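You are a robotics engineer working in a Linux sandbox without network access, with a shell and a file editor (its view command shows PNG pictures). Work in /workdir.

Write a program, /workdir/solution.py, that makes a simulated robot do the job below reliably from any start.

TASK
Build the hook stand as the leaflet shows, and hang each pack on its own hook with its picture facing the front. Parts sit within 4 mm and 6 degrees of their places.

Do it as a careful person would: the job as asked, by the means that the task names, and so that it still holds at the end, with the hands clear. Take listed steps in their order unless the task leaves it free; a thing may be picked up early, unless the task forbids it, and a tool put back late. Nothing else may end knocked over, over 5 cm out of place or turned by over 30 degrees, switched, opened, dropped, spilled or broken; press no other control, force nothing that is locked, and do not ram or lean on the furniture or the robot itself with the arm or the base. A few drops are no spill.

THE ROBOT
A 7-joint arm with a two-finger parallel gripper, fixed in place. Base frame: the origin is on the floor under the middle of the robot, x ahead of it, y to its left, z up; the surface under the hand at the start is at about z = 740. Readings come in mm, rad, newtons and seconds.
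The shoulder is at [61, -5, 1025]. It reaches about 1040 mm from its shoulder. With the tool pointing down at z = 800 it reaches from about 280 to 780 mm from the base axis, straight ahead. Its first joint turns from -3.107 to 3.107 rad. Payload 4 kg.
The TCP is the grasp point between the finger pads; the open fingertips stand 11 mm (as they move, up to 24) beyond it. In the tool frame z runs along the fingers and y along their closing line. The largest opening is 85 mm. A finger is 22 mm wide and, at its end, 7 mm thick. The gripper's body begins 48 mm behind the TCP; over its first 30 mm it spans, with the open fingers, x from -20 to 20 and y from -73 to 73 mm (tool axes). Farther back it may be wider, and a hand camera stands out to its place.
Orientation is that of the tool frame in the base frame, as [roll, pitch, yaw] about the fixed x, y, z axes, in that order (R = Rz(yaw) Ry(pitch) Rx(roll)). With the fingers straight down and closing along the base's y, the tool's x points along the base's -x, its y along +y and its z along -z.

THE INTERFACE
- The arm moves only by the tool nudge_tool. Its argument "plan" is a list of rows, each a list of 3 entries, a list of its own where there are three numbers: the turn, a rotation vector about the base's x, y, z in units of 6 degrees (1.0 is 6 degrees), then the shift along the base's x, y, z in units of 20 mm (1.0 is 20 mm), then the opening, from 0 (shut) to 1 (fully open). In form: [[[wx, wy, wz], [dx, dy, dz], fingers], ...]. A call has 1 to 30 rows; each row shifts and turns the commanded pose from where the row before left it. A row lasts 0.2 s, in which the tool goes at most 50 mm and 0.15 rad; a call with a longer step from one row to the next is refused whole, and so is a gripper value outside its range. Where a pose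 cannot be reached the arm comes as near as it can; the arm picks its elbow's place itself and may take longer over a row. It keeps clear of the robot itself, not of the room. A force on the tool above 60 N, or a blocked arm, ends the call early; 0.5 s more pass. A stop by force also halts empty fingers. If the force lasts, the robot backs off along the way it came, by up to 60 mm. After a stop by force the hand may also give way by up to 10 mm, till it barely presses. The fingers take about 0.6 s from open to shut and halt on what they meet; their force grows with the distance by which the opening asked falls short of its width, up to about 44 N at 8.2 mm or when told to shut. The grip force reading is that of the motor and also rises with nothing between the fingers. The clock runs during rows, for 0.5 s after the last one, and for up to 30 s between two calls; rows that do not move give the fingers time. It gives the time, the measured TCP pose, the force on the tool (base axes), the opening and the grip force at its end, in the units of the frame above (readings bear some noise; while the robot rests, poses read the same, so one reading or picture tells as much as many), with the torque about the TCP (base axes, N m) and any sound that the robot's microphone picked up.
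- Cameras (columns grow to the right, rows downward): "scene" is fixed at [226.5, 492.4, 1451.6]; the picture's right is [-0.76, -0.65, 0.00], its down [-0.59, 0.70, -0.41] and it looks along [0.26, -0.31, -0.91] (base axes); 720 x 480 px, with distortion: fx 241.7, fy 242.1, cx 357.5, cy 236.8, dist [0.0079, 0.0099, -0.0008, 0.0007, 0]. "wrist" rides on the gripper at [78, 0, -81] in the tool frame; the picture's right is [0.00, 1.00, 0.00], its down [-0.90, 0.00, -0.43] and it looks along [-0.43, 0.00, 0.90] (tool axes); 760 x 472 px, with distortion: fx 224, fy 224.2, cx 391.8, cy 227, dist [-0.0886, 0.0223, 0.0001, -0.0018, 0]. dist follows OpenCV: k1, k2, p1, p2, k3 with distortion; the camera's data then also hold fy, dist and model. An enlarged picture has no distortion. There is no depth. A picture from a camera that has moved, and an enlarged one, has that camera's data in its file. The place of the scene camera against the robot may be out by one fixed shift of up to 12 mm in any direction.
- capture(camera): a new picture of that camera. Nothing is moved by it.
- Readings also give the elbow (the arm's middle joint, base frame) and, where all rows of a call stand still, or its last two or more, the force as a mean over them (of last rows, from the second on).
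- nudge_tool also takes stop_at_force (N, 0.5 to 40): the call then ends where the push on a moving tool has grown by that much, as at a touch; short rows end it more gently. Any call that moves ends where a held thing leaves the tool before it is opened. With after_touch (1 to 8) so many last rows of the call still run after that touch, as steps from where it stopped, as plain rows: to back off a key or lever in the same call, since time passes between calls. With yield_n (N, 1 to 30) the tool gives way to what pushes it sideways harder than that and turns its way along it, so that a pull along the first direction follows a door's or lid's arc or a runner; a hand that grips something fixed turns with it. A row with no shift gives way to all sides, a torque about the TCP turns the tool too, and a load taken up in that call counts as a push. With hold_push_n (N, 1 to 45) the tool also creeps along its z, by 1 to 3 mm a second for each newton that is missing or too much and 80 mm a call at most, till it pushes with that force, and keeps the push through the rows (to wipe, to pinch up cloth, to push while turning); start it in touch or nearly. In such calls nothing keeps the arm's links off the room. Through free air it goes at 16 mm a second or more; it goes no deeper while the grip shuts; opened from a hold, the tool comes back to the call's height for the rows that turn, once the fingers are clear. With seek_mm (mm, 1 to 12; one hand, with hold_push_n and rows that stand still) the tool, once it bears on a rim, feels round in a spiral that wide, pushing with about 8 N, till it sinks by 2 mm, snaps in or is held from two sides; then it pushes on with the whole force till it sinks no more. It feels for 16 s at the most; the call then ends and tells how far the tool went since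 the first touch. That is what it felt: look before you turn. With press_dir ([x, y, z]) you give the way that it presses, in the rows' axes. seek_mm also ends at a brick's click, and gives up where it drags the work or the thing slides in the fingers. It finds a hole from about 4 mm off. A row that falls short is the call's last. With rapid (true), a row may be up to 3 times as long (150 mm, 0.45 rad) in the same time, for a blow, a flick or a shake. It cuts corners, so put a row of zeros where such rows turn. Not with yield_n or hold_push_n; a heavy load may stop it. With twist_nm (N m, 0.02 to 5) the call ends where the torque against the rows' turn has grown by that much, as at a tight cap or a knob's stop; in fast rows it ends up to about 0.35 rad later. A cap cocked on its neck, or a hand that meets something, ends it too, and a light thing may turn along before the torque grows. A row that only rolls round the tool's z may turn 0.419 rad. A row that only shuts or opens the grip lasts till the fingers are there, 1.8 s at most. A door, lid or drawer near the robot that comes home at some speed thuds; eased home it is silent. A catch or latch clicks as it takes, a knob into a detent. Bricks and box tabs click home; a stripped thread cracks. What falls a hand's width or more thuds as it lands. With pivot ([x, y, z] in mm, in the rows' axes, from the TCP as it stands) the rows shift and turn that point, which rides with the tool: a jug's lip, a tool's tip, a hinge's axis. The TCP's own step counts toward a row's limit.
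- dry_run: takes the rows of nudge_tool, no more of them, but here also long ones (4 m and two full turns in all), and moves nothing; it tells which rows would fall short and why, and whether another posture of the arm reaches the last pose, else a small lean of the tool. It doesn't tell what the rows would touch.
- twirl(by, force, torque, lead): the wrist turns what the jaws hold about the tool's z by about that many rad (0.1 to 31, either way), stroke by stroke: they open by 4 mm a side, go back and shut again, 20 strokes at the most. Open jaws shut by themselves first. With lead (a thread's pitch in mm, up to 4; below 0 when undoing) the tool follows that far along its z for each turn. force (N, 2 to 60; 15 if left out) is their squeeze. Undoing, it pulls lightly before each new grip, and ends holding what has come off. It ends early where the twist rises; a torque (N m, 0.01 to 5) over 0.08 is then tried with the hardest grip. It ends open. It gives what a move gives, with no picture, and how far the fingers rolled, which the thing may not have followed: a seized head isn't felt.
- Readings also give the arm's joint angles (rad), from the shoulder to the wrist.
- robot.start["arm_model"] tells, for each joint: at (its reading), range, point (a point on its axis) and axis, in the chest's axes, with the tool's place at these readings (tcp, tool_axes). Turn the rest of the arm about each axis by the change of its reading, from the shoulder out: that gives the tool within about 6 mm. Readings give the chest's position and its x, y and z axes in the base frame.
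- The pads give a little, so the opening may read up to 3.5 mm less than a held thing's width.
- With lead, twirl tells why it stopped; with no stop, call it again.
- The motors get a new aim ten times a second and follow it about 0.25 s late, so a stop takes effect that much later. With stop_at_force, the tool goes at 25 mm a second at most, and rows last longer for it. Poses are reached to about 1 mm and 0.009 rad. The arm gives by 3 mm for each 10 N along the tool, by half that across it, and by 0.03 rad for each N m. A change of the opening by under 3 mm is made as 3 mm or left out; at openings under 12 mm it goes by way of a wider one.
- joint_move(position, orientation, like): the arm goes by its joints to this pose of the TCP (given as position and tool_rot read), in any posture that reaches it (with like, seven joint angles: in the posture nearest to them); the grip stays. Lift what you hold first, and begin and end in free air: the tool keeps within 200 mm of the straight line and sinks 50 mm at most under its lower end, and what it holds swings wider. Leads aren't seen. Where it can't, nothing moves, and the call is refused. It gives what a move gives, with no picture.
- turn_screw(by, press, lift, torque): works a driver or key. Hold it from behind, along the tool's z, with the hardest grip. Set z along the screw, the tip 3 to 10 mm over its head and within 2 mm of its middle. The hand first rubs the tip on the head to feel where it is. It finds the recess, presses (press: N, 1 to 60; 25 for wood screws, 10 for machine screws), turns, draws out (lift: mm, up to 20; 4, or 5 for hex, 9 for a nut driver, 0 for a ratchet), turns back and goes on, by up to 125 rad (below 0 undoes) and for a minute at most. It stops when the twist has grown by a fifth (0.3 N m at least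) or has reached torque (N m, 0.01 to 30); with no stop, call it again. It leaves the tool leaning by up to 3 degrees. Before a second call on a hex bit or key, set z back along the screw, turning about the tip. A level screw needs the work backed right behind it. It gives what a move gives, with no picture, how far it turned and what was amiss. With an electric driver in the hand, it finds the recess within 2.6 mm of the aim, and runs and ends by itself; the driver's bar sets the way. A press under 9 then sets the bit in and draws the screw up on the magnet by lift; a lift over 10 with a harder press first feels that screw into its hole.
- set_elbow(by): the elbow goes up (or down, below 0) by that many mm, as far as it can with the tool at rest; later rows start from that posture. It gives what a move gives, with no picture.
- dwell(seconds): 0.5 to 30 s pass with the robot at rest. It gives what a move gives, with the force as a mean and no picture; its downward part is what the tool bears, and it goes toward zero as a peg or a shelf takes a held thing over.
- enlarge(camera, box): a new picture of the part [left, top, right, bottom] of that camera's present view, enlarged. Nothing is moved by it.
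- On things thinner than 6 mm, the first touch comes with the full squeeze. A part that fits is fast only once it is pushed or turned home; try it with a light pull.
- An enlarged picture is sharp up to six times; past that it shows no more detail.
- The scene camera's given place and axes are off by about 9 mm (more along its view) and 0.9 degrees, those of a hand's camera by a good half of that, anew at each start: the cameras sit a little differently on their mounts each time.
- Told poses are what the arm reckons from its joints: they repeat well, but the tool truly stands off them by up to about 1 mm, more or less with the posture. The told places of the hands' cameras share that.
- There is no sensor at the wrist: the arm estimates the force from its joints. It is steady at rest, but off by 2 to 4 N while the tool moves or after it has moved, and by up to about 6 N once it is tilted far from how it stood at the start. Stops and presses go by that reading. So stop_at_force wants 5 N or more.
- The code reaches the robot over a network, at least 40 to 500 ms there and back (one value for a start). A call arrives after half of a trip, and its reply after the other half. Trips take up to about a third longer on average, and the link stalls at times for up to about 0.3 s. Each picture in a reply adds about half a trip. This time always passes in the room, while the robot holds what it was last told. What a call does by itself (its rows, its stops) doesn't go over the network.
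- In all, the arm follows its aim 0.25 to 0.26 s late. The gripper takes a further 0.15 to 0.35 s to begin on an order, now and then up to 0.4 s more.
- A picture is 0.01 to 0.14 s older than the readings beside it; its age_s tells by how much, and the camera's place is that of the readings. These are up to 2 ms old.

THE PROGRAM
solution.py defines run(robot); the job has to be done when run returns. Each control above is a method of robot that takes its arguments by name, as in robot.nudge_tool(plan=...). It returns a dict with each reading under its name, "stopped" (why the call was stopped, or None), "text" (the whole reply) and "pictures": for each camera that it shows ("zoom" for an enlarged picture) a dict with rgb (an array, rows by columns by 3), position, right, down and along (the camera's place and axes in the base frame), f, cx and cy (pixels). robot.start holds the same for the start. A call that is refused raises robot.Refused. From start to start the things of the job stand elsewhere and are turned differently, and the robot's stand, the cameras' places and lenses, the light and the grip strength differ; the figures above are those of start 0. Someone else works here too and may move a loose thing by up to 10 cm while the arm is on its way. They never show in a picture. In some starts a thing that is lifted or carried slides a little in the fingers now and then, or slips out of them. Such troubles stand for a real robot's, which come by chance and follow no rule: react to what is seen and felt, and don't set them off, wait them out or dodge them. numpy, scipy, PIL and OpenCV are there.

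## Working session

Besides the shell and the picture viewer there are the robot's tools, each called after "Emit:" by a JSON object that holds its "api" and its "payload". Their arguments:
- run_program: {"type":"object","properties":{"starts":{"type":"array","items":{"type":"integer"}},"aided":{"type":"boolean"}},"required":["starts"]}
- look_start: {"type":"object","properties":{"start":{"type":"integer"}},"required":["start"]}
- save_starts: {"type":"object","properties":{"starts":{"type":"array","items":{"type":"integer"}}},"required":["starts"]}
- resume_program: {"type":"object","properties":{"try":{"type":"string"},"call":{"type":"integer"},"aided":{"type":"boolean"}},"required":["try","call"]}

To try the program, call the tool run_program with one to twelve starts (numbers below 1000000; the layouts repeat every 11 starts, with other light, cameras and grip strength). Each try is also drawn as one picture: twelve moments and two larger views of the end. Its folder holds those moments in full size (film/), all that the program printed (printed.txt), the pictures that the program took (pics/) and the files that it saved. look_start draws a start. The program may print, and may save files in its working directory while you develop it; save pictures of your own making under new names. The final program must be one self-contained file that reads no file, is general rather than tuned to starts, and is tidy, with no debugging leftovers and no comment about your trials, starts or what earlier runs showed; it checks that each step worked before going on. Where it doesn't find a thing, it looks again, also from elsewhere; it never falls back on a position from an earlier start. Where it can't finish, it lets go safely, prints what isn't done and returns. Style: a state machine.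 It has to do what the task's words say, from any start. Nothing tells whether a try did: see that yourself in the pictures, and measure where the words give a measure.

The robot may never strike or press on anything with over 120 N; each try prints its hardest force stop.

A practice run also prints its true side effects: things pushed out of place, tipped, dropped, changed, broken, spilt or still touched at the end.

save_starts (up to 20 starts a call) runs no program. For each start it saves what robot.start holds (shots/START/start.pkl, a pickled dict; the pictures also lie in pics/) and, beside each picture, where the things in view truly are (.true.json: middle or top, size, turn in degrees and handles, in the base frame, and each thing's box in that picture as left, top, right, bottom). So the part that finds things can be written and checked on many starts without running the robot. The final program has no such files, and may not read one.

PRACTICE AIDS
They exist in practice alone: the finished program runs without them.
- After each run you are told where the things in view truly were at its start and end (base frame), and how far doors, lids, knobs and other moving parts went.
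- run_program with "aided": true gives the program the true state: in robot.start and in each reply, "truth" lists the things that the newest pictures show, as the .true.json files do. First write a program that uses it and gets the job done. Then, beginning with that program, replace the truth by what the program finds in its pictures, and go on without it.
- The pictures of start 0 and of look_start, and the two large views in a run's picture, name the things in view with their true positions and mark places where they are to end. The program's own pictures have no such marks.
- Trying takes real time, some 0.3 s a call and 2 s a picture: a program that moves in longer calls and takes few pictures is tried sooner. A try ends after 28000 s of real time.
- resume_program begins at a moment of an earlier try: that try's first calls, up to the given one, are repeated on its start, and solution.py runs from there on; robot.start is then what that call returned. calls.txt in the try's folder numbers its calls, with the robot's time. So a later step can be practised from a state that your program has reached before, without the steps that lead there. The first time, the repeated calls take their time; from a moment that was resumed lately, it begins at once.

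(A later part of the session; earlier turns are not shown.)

View /workdir/runs/003_start7/film.png

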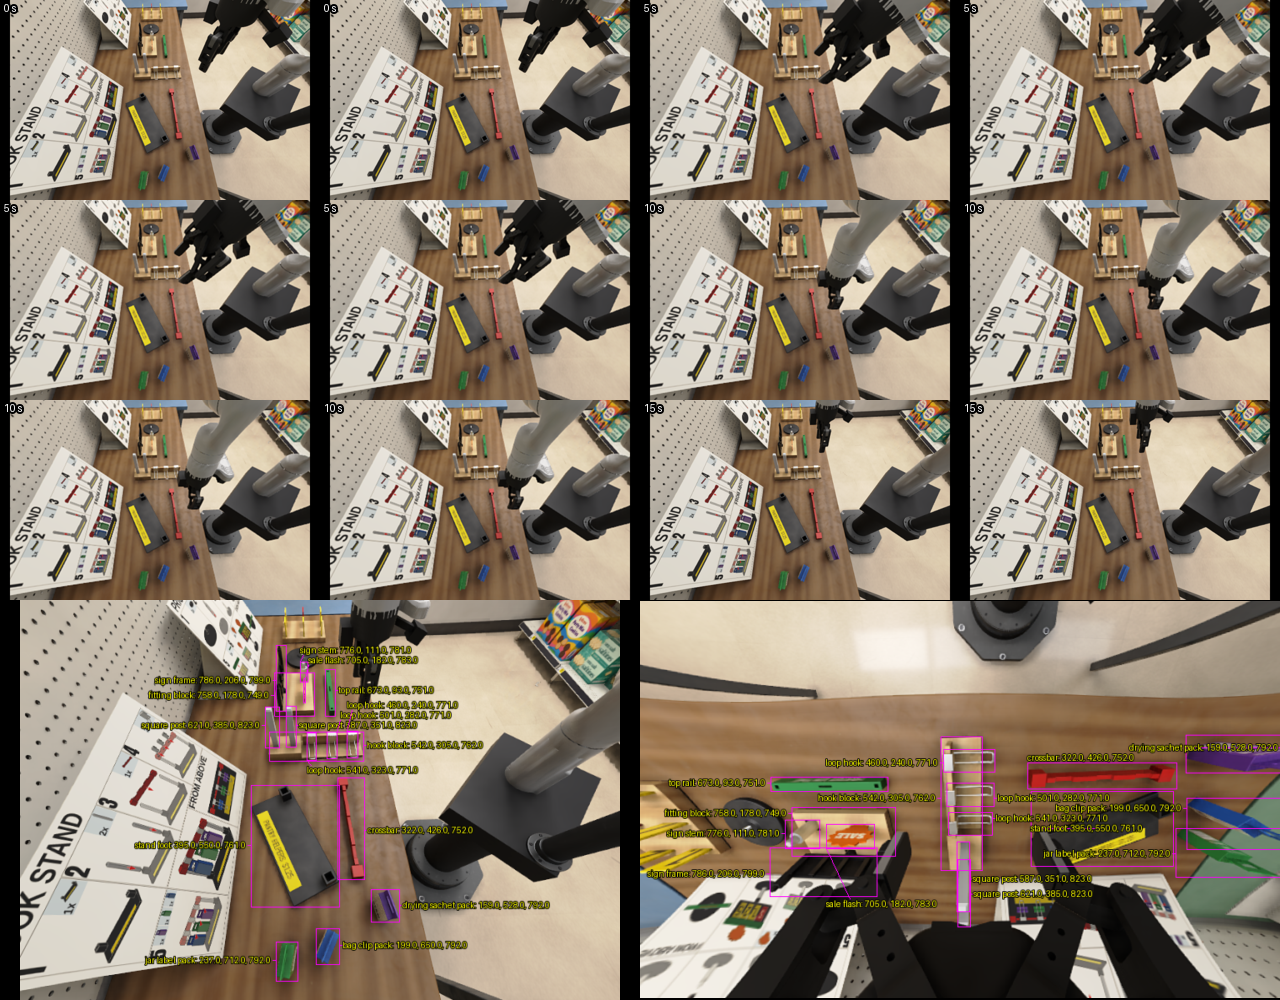

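```bash
cd /workdir/runs/003_start7; python3 -c "
import cv2,numpy as np
r=lambda n:cv2.imread(n+'.png')[::-1,::-1]
cv2.imwrite('/workdir/v/a.png',np.vstack([np.hstack([r('leaf'),r('leaf00')]),np.hstack([r('leaf10'),r('leaf20')])]))
cv2.imwrite('/workdir/v/b.png',np.vstack([np.hstack([r('leaf01'),r('leaf11')]),np.hstack([r('leaf21'),r('foot')])]))
cv2.imwrite('/workdir/v/c.png',np.vstack([np.hstack([r('cb'),r('cb_end')]),np.hstack([r('hooks'),r('hook')])]))
"
```

```text
(no output)
```

View /workdir/v/a.png

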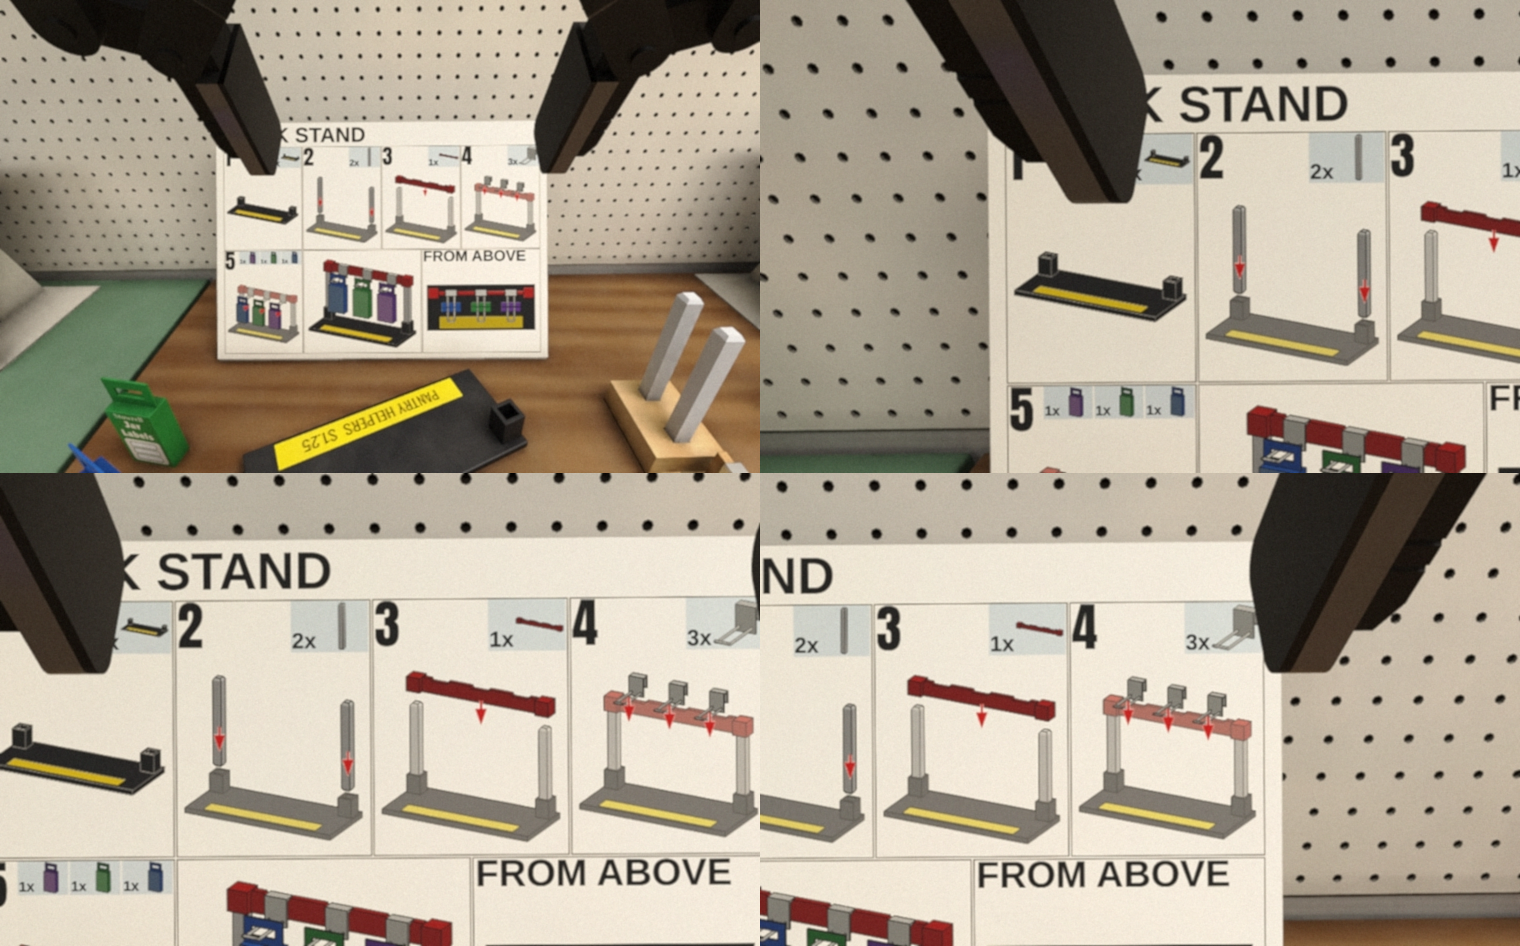

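View /workdir/v/b.png

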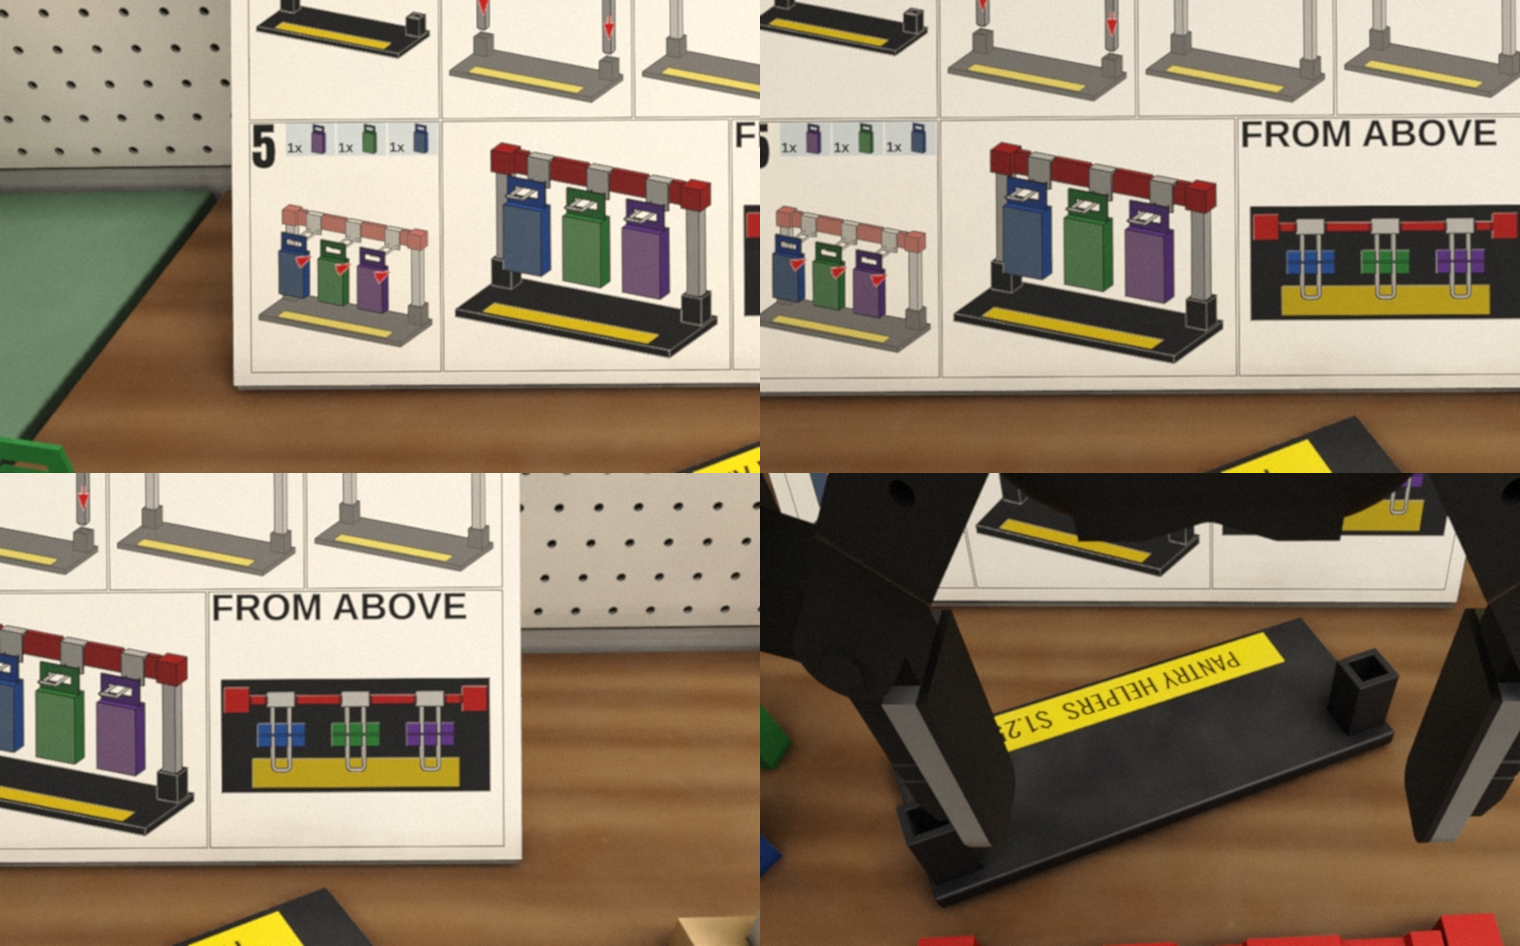

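View /workdir/v/c.png

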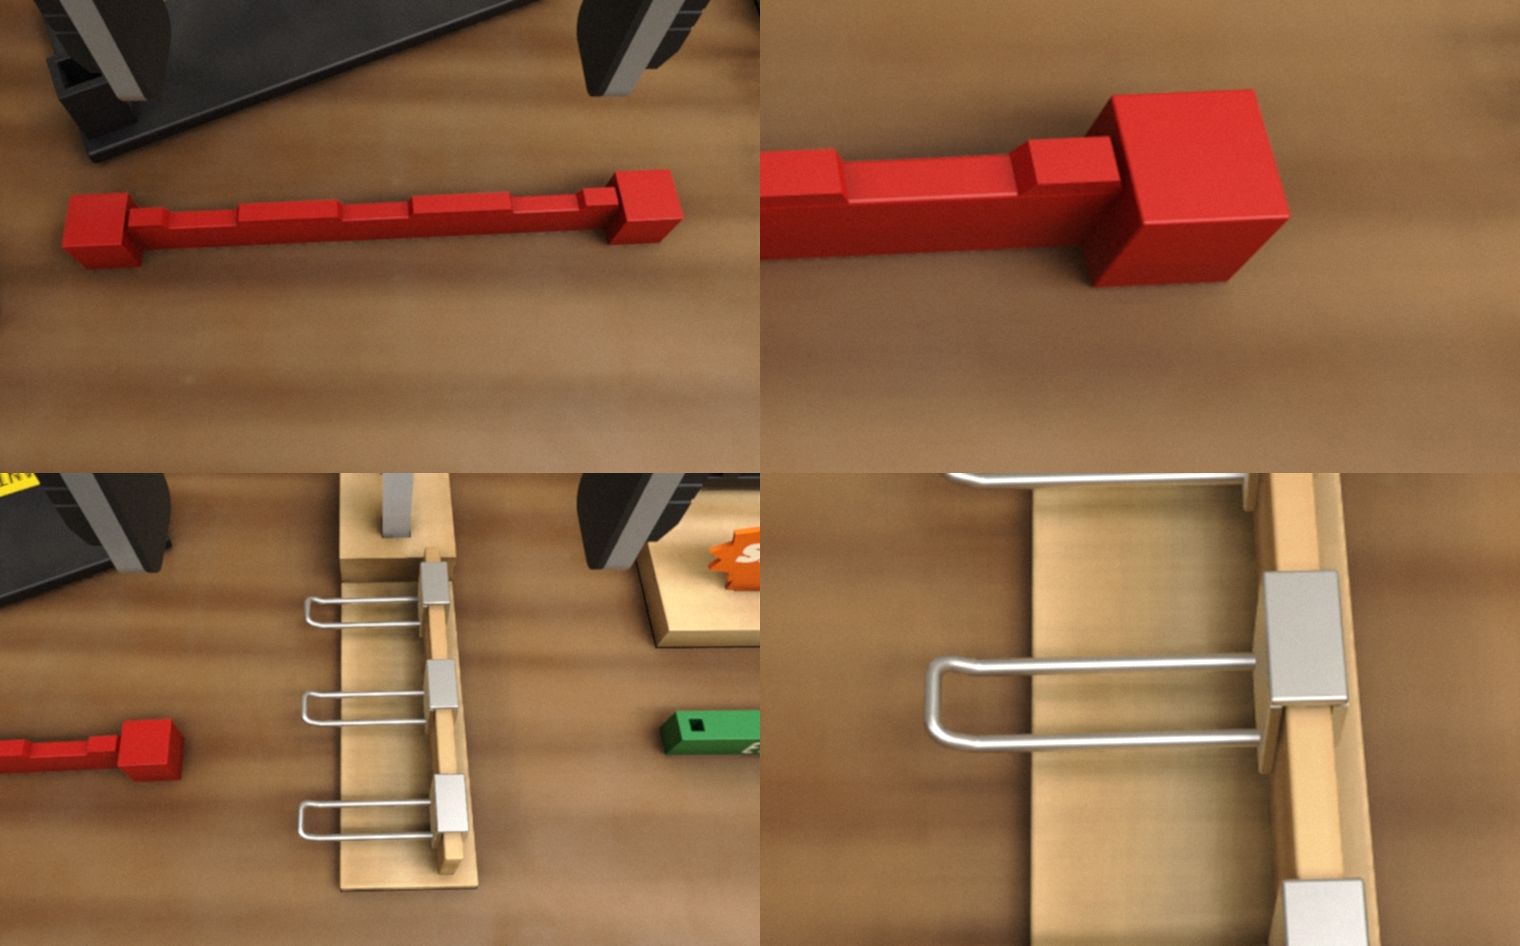

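```bash
cd /workdir; cat > dev/base.py <<'EOF'
import math, pickle
import numpy as np
import cv2
from scipy.spatial.transform import Rotation as Rot
D=math.radians
def Rz(a):
    c,s=math.cos(a),math.sin(a); return np.array([[c,-s,0],[s,c,0],[0,0,1.]])
def down(yaw, lean=0.0):
    R=Rz(yaw)@np.diag([-1.,1,-1])
    return R@Rot.from_rotvec([0,-lean,0]).as_matrix()
def thing(tt,name):
    return [t for t in tt if t['name']==name]
def project(pic,P):
    P=np.atleast_2d(P)-pic['position']
    x=P@pic['right']; y=P@pic['down']; z=P@pic['along']
    x=x/z;y=y/z
    if pic.get('dist') is not None:
        k1,k2,p1,p2,k3=pic['dist']; r2=x*x+y*y; k=1+k1*r2+k2*r2*r2+k3*r2**3
        x,y=x*k+2*p1*x*y+p2*(r2+2*x*x), y*k+p1*(r2+2*y*y)+2*p2*x*y
    return np.stack([pic['f']*x+pic['cx'],pic.get('fy',pic['f'])*y+pic['cy']],1)
class Arm:
    def __init__(s,robot):
        s.r=robot; s.grip=1.0; s.take(robot.start); s.yaw=0.;s.lean=0.; s.log={}
        s.w=robot.start['pictures'].get('wrist') if 'pictures' in robot.start else None
    def take(s,rep):
        s.rep=rep
        if 'position' in rep:
            s.p=np.array(rep['position'],float); s.R=Rot.from_euler('xyz',rep['tool_rot']).as_matrix()
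        if rep.get('truth'): s.truth=rep['truth']
        return rep
    def go(s,p,yaw=None,lean=None,step=40.,rstep=0.13,settle=2,quiet=False,**kw):
        yaw=s.yaw if yaw is None else yaw; lean=s.lean if lean is None else lean
        p=np.array(p,float)
        n=max(1,int(math.ceil(max(np.linalg.norm(p-s.p)/step,math.hypot(yaw-s.yaw,lean-s.lean)/rstep))))
        rows=[];R0=s.R
        for i in range(1,n+1):
            R1=down(s.yaw+(yaw-s.yaw)*i/n,s.lean+(lean-s.lean)*i/n)
            w=Rot.from_matrix(R1@R0.T).as_rotvec(); R0=R1
            rows.append([list(map(float,w/D(6))),list(map(float,(p-s.p)/n/20)),float(s.grip)])
        rows+=[[[0,0,0],[0,0,0],float(s.grip)]]*settle
        for i in range(0,len(rows),30):
            rep=s.take(s.r.nudge_tool(plan=rows[i:i+30],**kw))
            if rep['stopped']: print('stopped',rep['stopped']); break
        s.yaw=yaw;s.lean=lean
        if not quiet: print('go',np.round(p,1),'err',np.round(s.p-p,1),np.round(Rot.from_matrix(s.R@down(yaw,lean).T).as_rotvec(),4),'t',rep['time_s'],'F',rep['force'],'w',rep['grip_width'],rep['finger_force'],rep.get('joint angles'))
        return rep
    def hand(s,w):
        s.grip=w/85.
        rep=s.take(s.r.nudge_tool(plan=[[[0,0,0],[0,0,0],float(s.grip)]]*3))
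        print('hand',w,rep['grip_width'],rep['finger_force'],rep['position'],rep['force'])
    def look(s,target,dist,yaw,lean=0.,ang=15):
        R=down(yaw,lean)
        al=R@np.array([-math.sin(D(ang)),0,math.cos(D(ang))]); c=np.array(target,float)-dist*al
        return s.go(c-R@np.array([78,0,-81.]),yaw,lean)
    def cam(s):
        c=dict(s.w); c['position']=s.p+s.R@np.array([78,0,-81.]); c['right']=s.R@np.array([0,1.,0]); c['down']=s.R@np.array([-.903,0,-.43]); c['along']=s.R@np.array([-.43,0,.903]); return c
    def keep(s,name,pic,rep=None):
        s.log[name]=dict(pic,p=s.p.copy(),R=s.R.copy(),q=s.rep.get('joint angles'),w=s.rep.get('grip_width'),truth=(rep or {}).get('truth'))
        cv2.imwrite(name+'.png',pic['rgb'][:,:,::-1])
    def shot(s,name,camera='wrist'):
        rep=s.r.capture(camera=camera); s.keep(name,rep['pictures'][camera],rep)
        if rep.get('truth'): s.truth=rep['truth']
    def zoom(s,name,P,w,camera='wrist',cam=None):
        cam=cam or s.cam()
        u,v=project(cam,P)[0]; H,W=cam['rgb'].shape[:2]
        h=w*H/W
        l=min(max(u-w/2,0),W-w); t=min(max(v-h/2,0),H-h)
        try: r=s.r.enlarge(camera=camera,box=[int(l),int(t),int(l+w),int(t+h)])
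        except s.r.Refused as e:
            print('refused',e); return
        s.keep(name,r['pictures']['zoom'],r)
    def save(s):
        pickle.dump(s.log,open('log.pkl','wb'))
def local(t,v):
    return np.array(t['centre'])+Rz(D(t['yaw']))@np.array(v,float)
EOF
cat > dev/e2.py <<'EOF'
def run(robot):
    a=Arm(robot); T=a.truth
    f=thing(T,'stand foot')[0]; cb=thing(T,'crossbar')[0]; hk=thing(T,'loop hook'); po=thing(T,'square post')
    a.go([300,450,1050])
    for i,y in enumerate([20,-45,-135,-225]):
        a.look(f['centre'],330,D(y)); a.shot(f'w{i}'); a.zoom(f'foot{i}',f['centre'],260)
        for k,sx in enumerate([-115,115]): a.zoom(f'sock{i}{k}',local(f,[sx,37,15]),110)
        a.zoom(f'cb{i}',cb['centre'],260)
    a.go([480,250,1060],D(-225))
    h=hk[2]
    for i,(y,ln) in enumerate([(-225,0),(-135,0),(-44,0),(-44,0.6),(20,0.0),(20,0.7)]):
        a.go(a.p*[1,1,0]+[0,0,1040],D(y),0)
        a.look(h['centre'],260,D(y),ln); a.zoom(f'hook{i}',h['centre'],110); a.zoom(f'blk{i}',hk[0]['centre'],300)
        a.zoom(f'post{i}',np.array(po[1]['centre'])+[0,0,70],110)
    a.go([480,250,1040],D(20),0)
    pk=thing(T,'drying sachet pack')[0]
    a.go([160,450,1040],D(50),0)
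    a.look(pk['centre'],210,D(50),0.6);a.zoom('pk0',pk['centre'],220);a.zoom('pk0t',local(pk,[0,0,40]),110)
    a.go([160,450,1040],D(-34),0)
    a.look(pk['centre'],230,D(-34),0.3);a.zoom('pk1',pk['centre'],220);a.zoom('pk1t',local(pk,[0,0,40]),110)
    a.go([200,600,1040],D(-124),0)
    a.look(pk['centre'],260,D(-124),0.3);a.zoom('pk2',pk['centre'],200);a.zoom('pk2t',local(pk,[0,0,40]),110)
    a.shot('pkw')
    a.save()
EOF
cat dev/base.py dev/e2.py > solution.py
```

```text
(no output)
```

Emit:
{"api": "run_program", "payload": {"starts": [7], "aided": true}}

```text
start 7: the program ran to its end; ended at 74 s after 70 calls; force stops 0; side effects: none; picture: runs/004_start7/film.png
truly, at the start (base frame, mm): stand foot middle [395.0, 550.0, 761.0], turned 160.0 degrees; square post middle [621.0, 385.0, 823.0], turned -44.0 degrees; square post middle [587.0, 351.0, 823.0], turned -44.0 degrees; crossbar middle [322.0, 426.0, 752.0], turned -43.0 degrees; loop hook middle [541.0, 323.0, 771.0], turned -134.0 degrees; bag clip pack middle [199.0, 650.0, 792.0], turned -75.0 degrees; loop hook middle [501.0, 282.0, 771.0], turned -134.0 degrees; jar label pack middle [237.0, 712.0, 792.0], turned -56.0 degrees; loop hook middle [460.0, 240.0, 771.0], turned -134.0 degrees; drying sachet pack middle [159.0, 528.0, 792.0], turned -34.0 degrees; hook block middle [542.0, 305.0, 762.0], turned -134.0 degrees
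truly, at the end (base frame, mm): stand foot middle [395.0, 550.0, 761.0], turned 160.0 degrees; square post middle [621.0, 385.0, 823.0], turned -44.0 degrees; square post middle [587.0, 351.0, 823.0], turned -44.0 degrees; crossbar middle [322.0, 426.0, 752.0], turned -43.0 degrees; loop hook middle [541.0, 323.0, 771.0], turned -134.0 degrees; bag clip pack middle [199.0, 650.0, 792.0], turned -75.0 degrees; loop hook middle [501.0, 282.0, 771.0], turned -134.0 degrees; jar label pack middle [237.0, 712.0, 792.0], turned -56.0 degrees; loop hook middle [460.0, 240.0, 771.0], turned -134.0 degrees; drying sachet pack middle [159.0, 528.0, 792.0], turned -34.0 degrees; snack box middle [5.0, 719.0, 750.0], turned 48.0 degrees; yellow mailer right inner wall middle [-171.0, 686.0, 741.0], turned to 0.0 degrees (shut 90.0, open 0.0)
truly, parts that move: yellow mailer right back ear turns from 90 (shut) to 0 (open) degrees: 0 at the start, 0 to 0 on the way, 0 at the end; yellow mailer right inner wall turns from 90 (shut) to 0 (open) degrees: 0 at the start, 0 to 0 on the way, 0 at the end
41.1] err [ 0.5  0.4 -0.2] [-0.0011 -0.0011  0.0016] t 29.8 F [-0.8, 0.9, 1.5] w 85.3 0.1 [0.742, 0.452, 0.304, 1.641, -0.148, 1.07, 0.391]
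go [ 452.9  232.8 1040. ] err [-0.3  0.3 -0.4] [-0.0025 -0.0003 -0.0016] t 34.2 F [-0.9, 0.3, 1.4] w 85.3 0.0 [0.511, 0.367, -0.033, 1.424, 0.014, 1.353, 1.827]
go [467.7 232.6 941.1] err [ 0.2 -0.1  0.1] [-0.004   0.0011 -0.0017] t 35.8 F [-1.1, 0.7, 2.7] w 85.3 0.0 [0.487, 0.478, -0.045, 1.585, 0.024, 1.084, 1.834]
go [ 467.9  232.5 1040. ] err [-0.6 -0.6 -0.1] [ 0.0096  0.0004 -0.0017] t 38.2 F [-1.6, 0.7, 1.6] w 85.3 0.1 [0.494, 0.391, -0.024, 1.388, 0.0, 1.36, 1.857]
go [397.3 300.6 917.5] err [0.6 0.5 0. ] [-0.0081 -0.0006 -0.0004] t 40.2 F [-1.8, 2.5, 0.4] w 85.3 0.0 [1.154, 0.588, 0.075, 1.682, 0.595, 1.141, 0.96]
go [ 397.9  301.1 1040. ] err [ 0.  -0.4 -0.3] [ 0.0046  0.0038 -0.0005] t 44.0 F [-0.4, 1.8, 1.2] w 85.3 0.0 [0.374, 0.405, -0.524, 1.428, 0.197, 1.363, 2.588]
go [470.1 243.7 941.1] err [-0.4 -0.2 -0.4] [-0.0034 -0.0012 -0.0015] t 45.8 F [-1.1, 1.6, 2.6] w 85.3 0.1 [0.23, 0.541, -0.478, 1.55, 0.271, 1.117, 2.719]
go [ 469.7  243.5 1040. ] err [ 0.3 -0.4  0.6] [-0.0027 -0.0031 -0.0015] t 48.1 F [-0.5, 1.8, 1.3] w 85.3 0.0 [0.216, 0.461, -0.515, 1.34, 0.229, 1.396, 2.765]
go [364.7 205.3 908. ] err [5.  2.7 6.9] [-0.0132  0.0399  0.0005] t 52.1 F [-0.2, 1.6, 1.8] w 85.3 0.1 [0.152, 0.204, -0.759, 2.532, 1.89, 0.464, 0.85]
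go [ 480.  250. 1040.] err [0.6 0.3 0.5] [ 0.0029 -0.0032  0.0015] t 56.4 F [-0.6, 0.6, 1.7] w 85.3 0.1 [-0.003, 0.627, -1.012, 1.286, 0.522, 1.497, 2.541]
go [ 160.  450. 1040.] err [-0.5  0.  -0.4] [-0.0013  0.0031 -0.0001] t 59.5 F [-0.9, 1.1, 0.4] w 85.3 0.1 [0.728, 0.595, -1.1, 1.386, 0.522, 1.473, 2.211]
go [127.3 490.2 905.9] err [ 0.2 -0.3  0.7] [-0.0079 -0.0016 -0.0013] t 61.8 F [-0.6, -0.1, 1.3] w 85.3 0.0 [1.333, 0.461, -0.48, 2.056, 1.288, 0.679, 1.225]
go [ 160.  450. 1040.] err [ 0.  -0.5  0.2] [ 0.0019 -0.0037  0.0008] t 65.9 F [-0.6, 1.7, 1.0] w 85.3 0.1 [1.033, 0.417, -0.487, 1.401, 0.199, 1.37, 1.025]
go [139.  541.5 932.3] err [-0.2  0.4 -0.3] [-0.001  -0.0042  0.0003] t 67.8 F [-1.2, 0.5, 0.9] w 85.3 0.0 [1.403, 0.806, -0.351, 1.103, 0.485, 1.487, 0.775]
go [ 200.  600. 1040.] err [0.2 0.5 0. ] [ 0.0015  0.0058 -0.0004] t 71.9 F [-3.3, 0.5, 1.4] w 85.3 0.0 [1.297, 0.813, -0.129, 0.651, 0.089, 1.681, -0.398]
go [181.4 561.2 957.7] err [ 0.1 -0.5 -0.2] [ 0.0039 -0.0068 -0.0003] t 73.5 F [-2.6, 1.6, 1.6] w 85.3 0.0 [1.262, 0.963, -0.159, 0.653, 0.023, 1.805, -0.391]
```

```bash
cd /workdir; cat > dev/sheet.py <<'EOF'
import sys,cv2,numpy as np
# usage: sheet.py out cols scale flip files...
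out,cols,sc,flip=sys.argv[1],int(sys.argv[2]),float(sys.argv[3]),int(sys.argv[4])
ims=[]
for f in sys.argv[5:]:
    im=cv2.imread(f)
    if im is None: im=np.zeros((472,760,3),np.uint8)
    if flip: im=im[::-1,::-1].copy()
    im=cv2.resize(im,(int(760*sc),int(473*sc)),interpolation=cv2.INTER_AREA)
    cv2.putText(im,f.split('/')[-1][:-4],(3,14),0,0.5,(0,255,255),1)
    ims.append(im)
while len(ims)%cols: ims.append(np.zeros_like(ims[0]))
cv2.imwrite('/workdir/v/'+out+'.jpg',np.vstack([np.hstack(ims[i:i+cols]) for i in range(0,len(ims),cols)]),[1,92])
EOF
cd runs/004_start7; python3 ../../dev/sheet.py a 2 0.9 1 hook{0,2,3,4,5}.png post3.png;  python3 ../../dev/sheet.py b 2 0.9 1 pk{0,0t,1,1t,2,2t}.png; python3 ../../dev/sheet.py c 3 0.6 1 foot{0,1,2}.png sock{00,01,21}.png blk{1,3,5}.png
```

```text
(no output)
```

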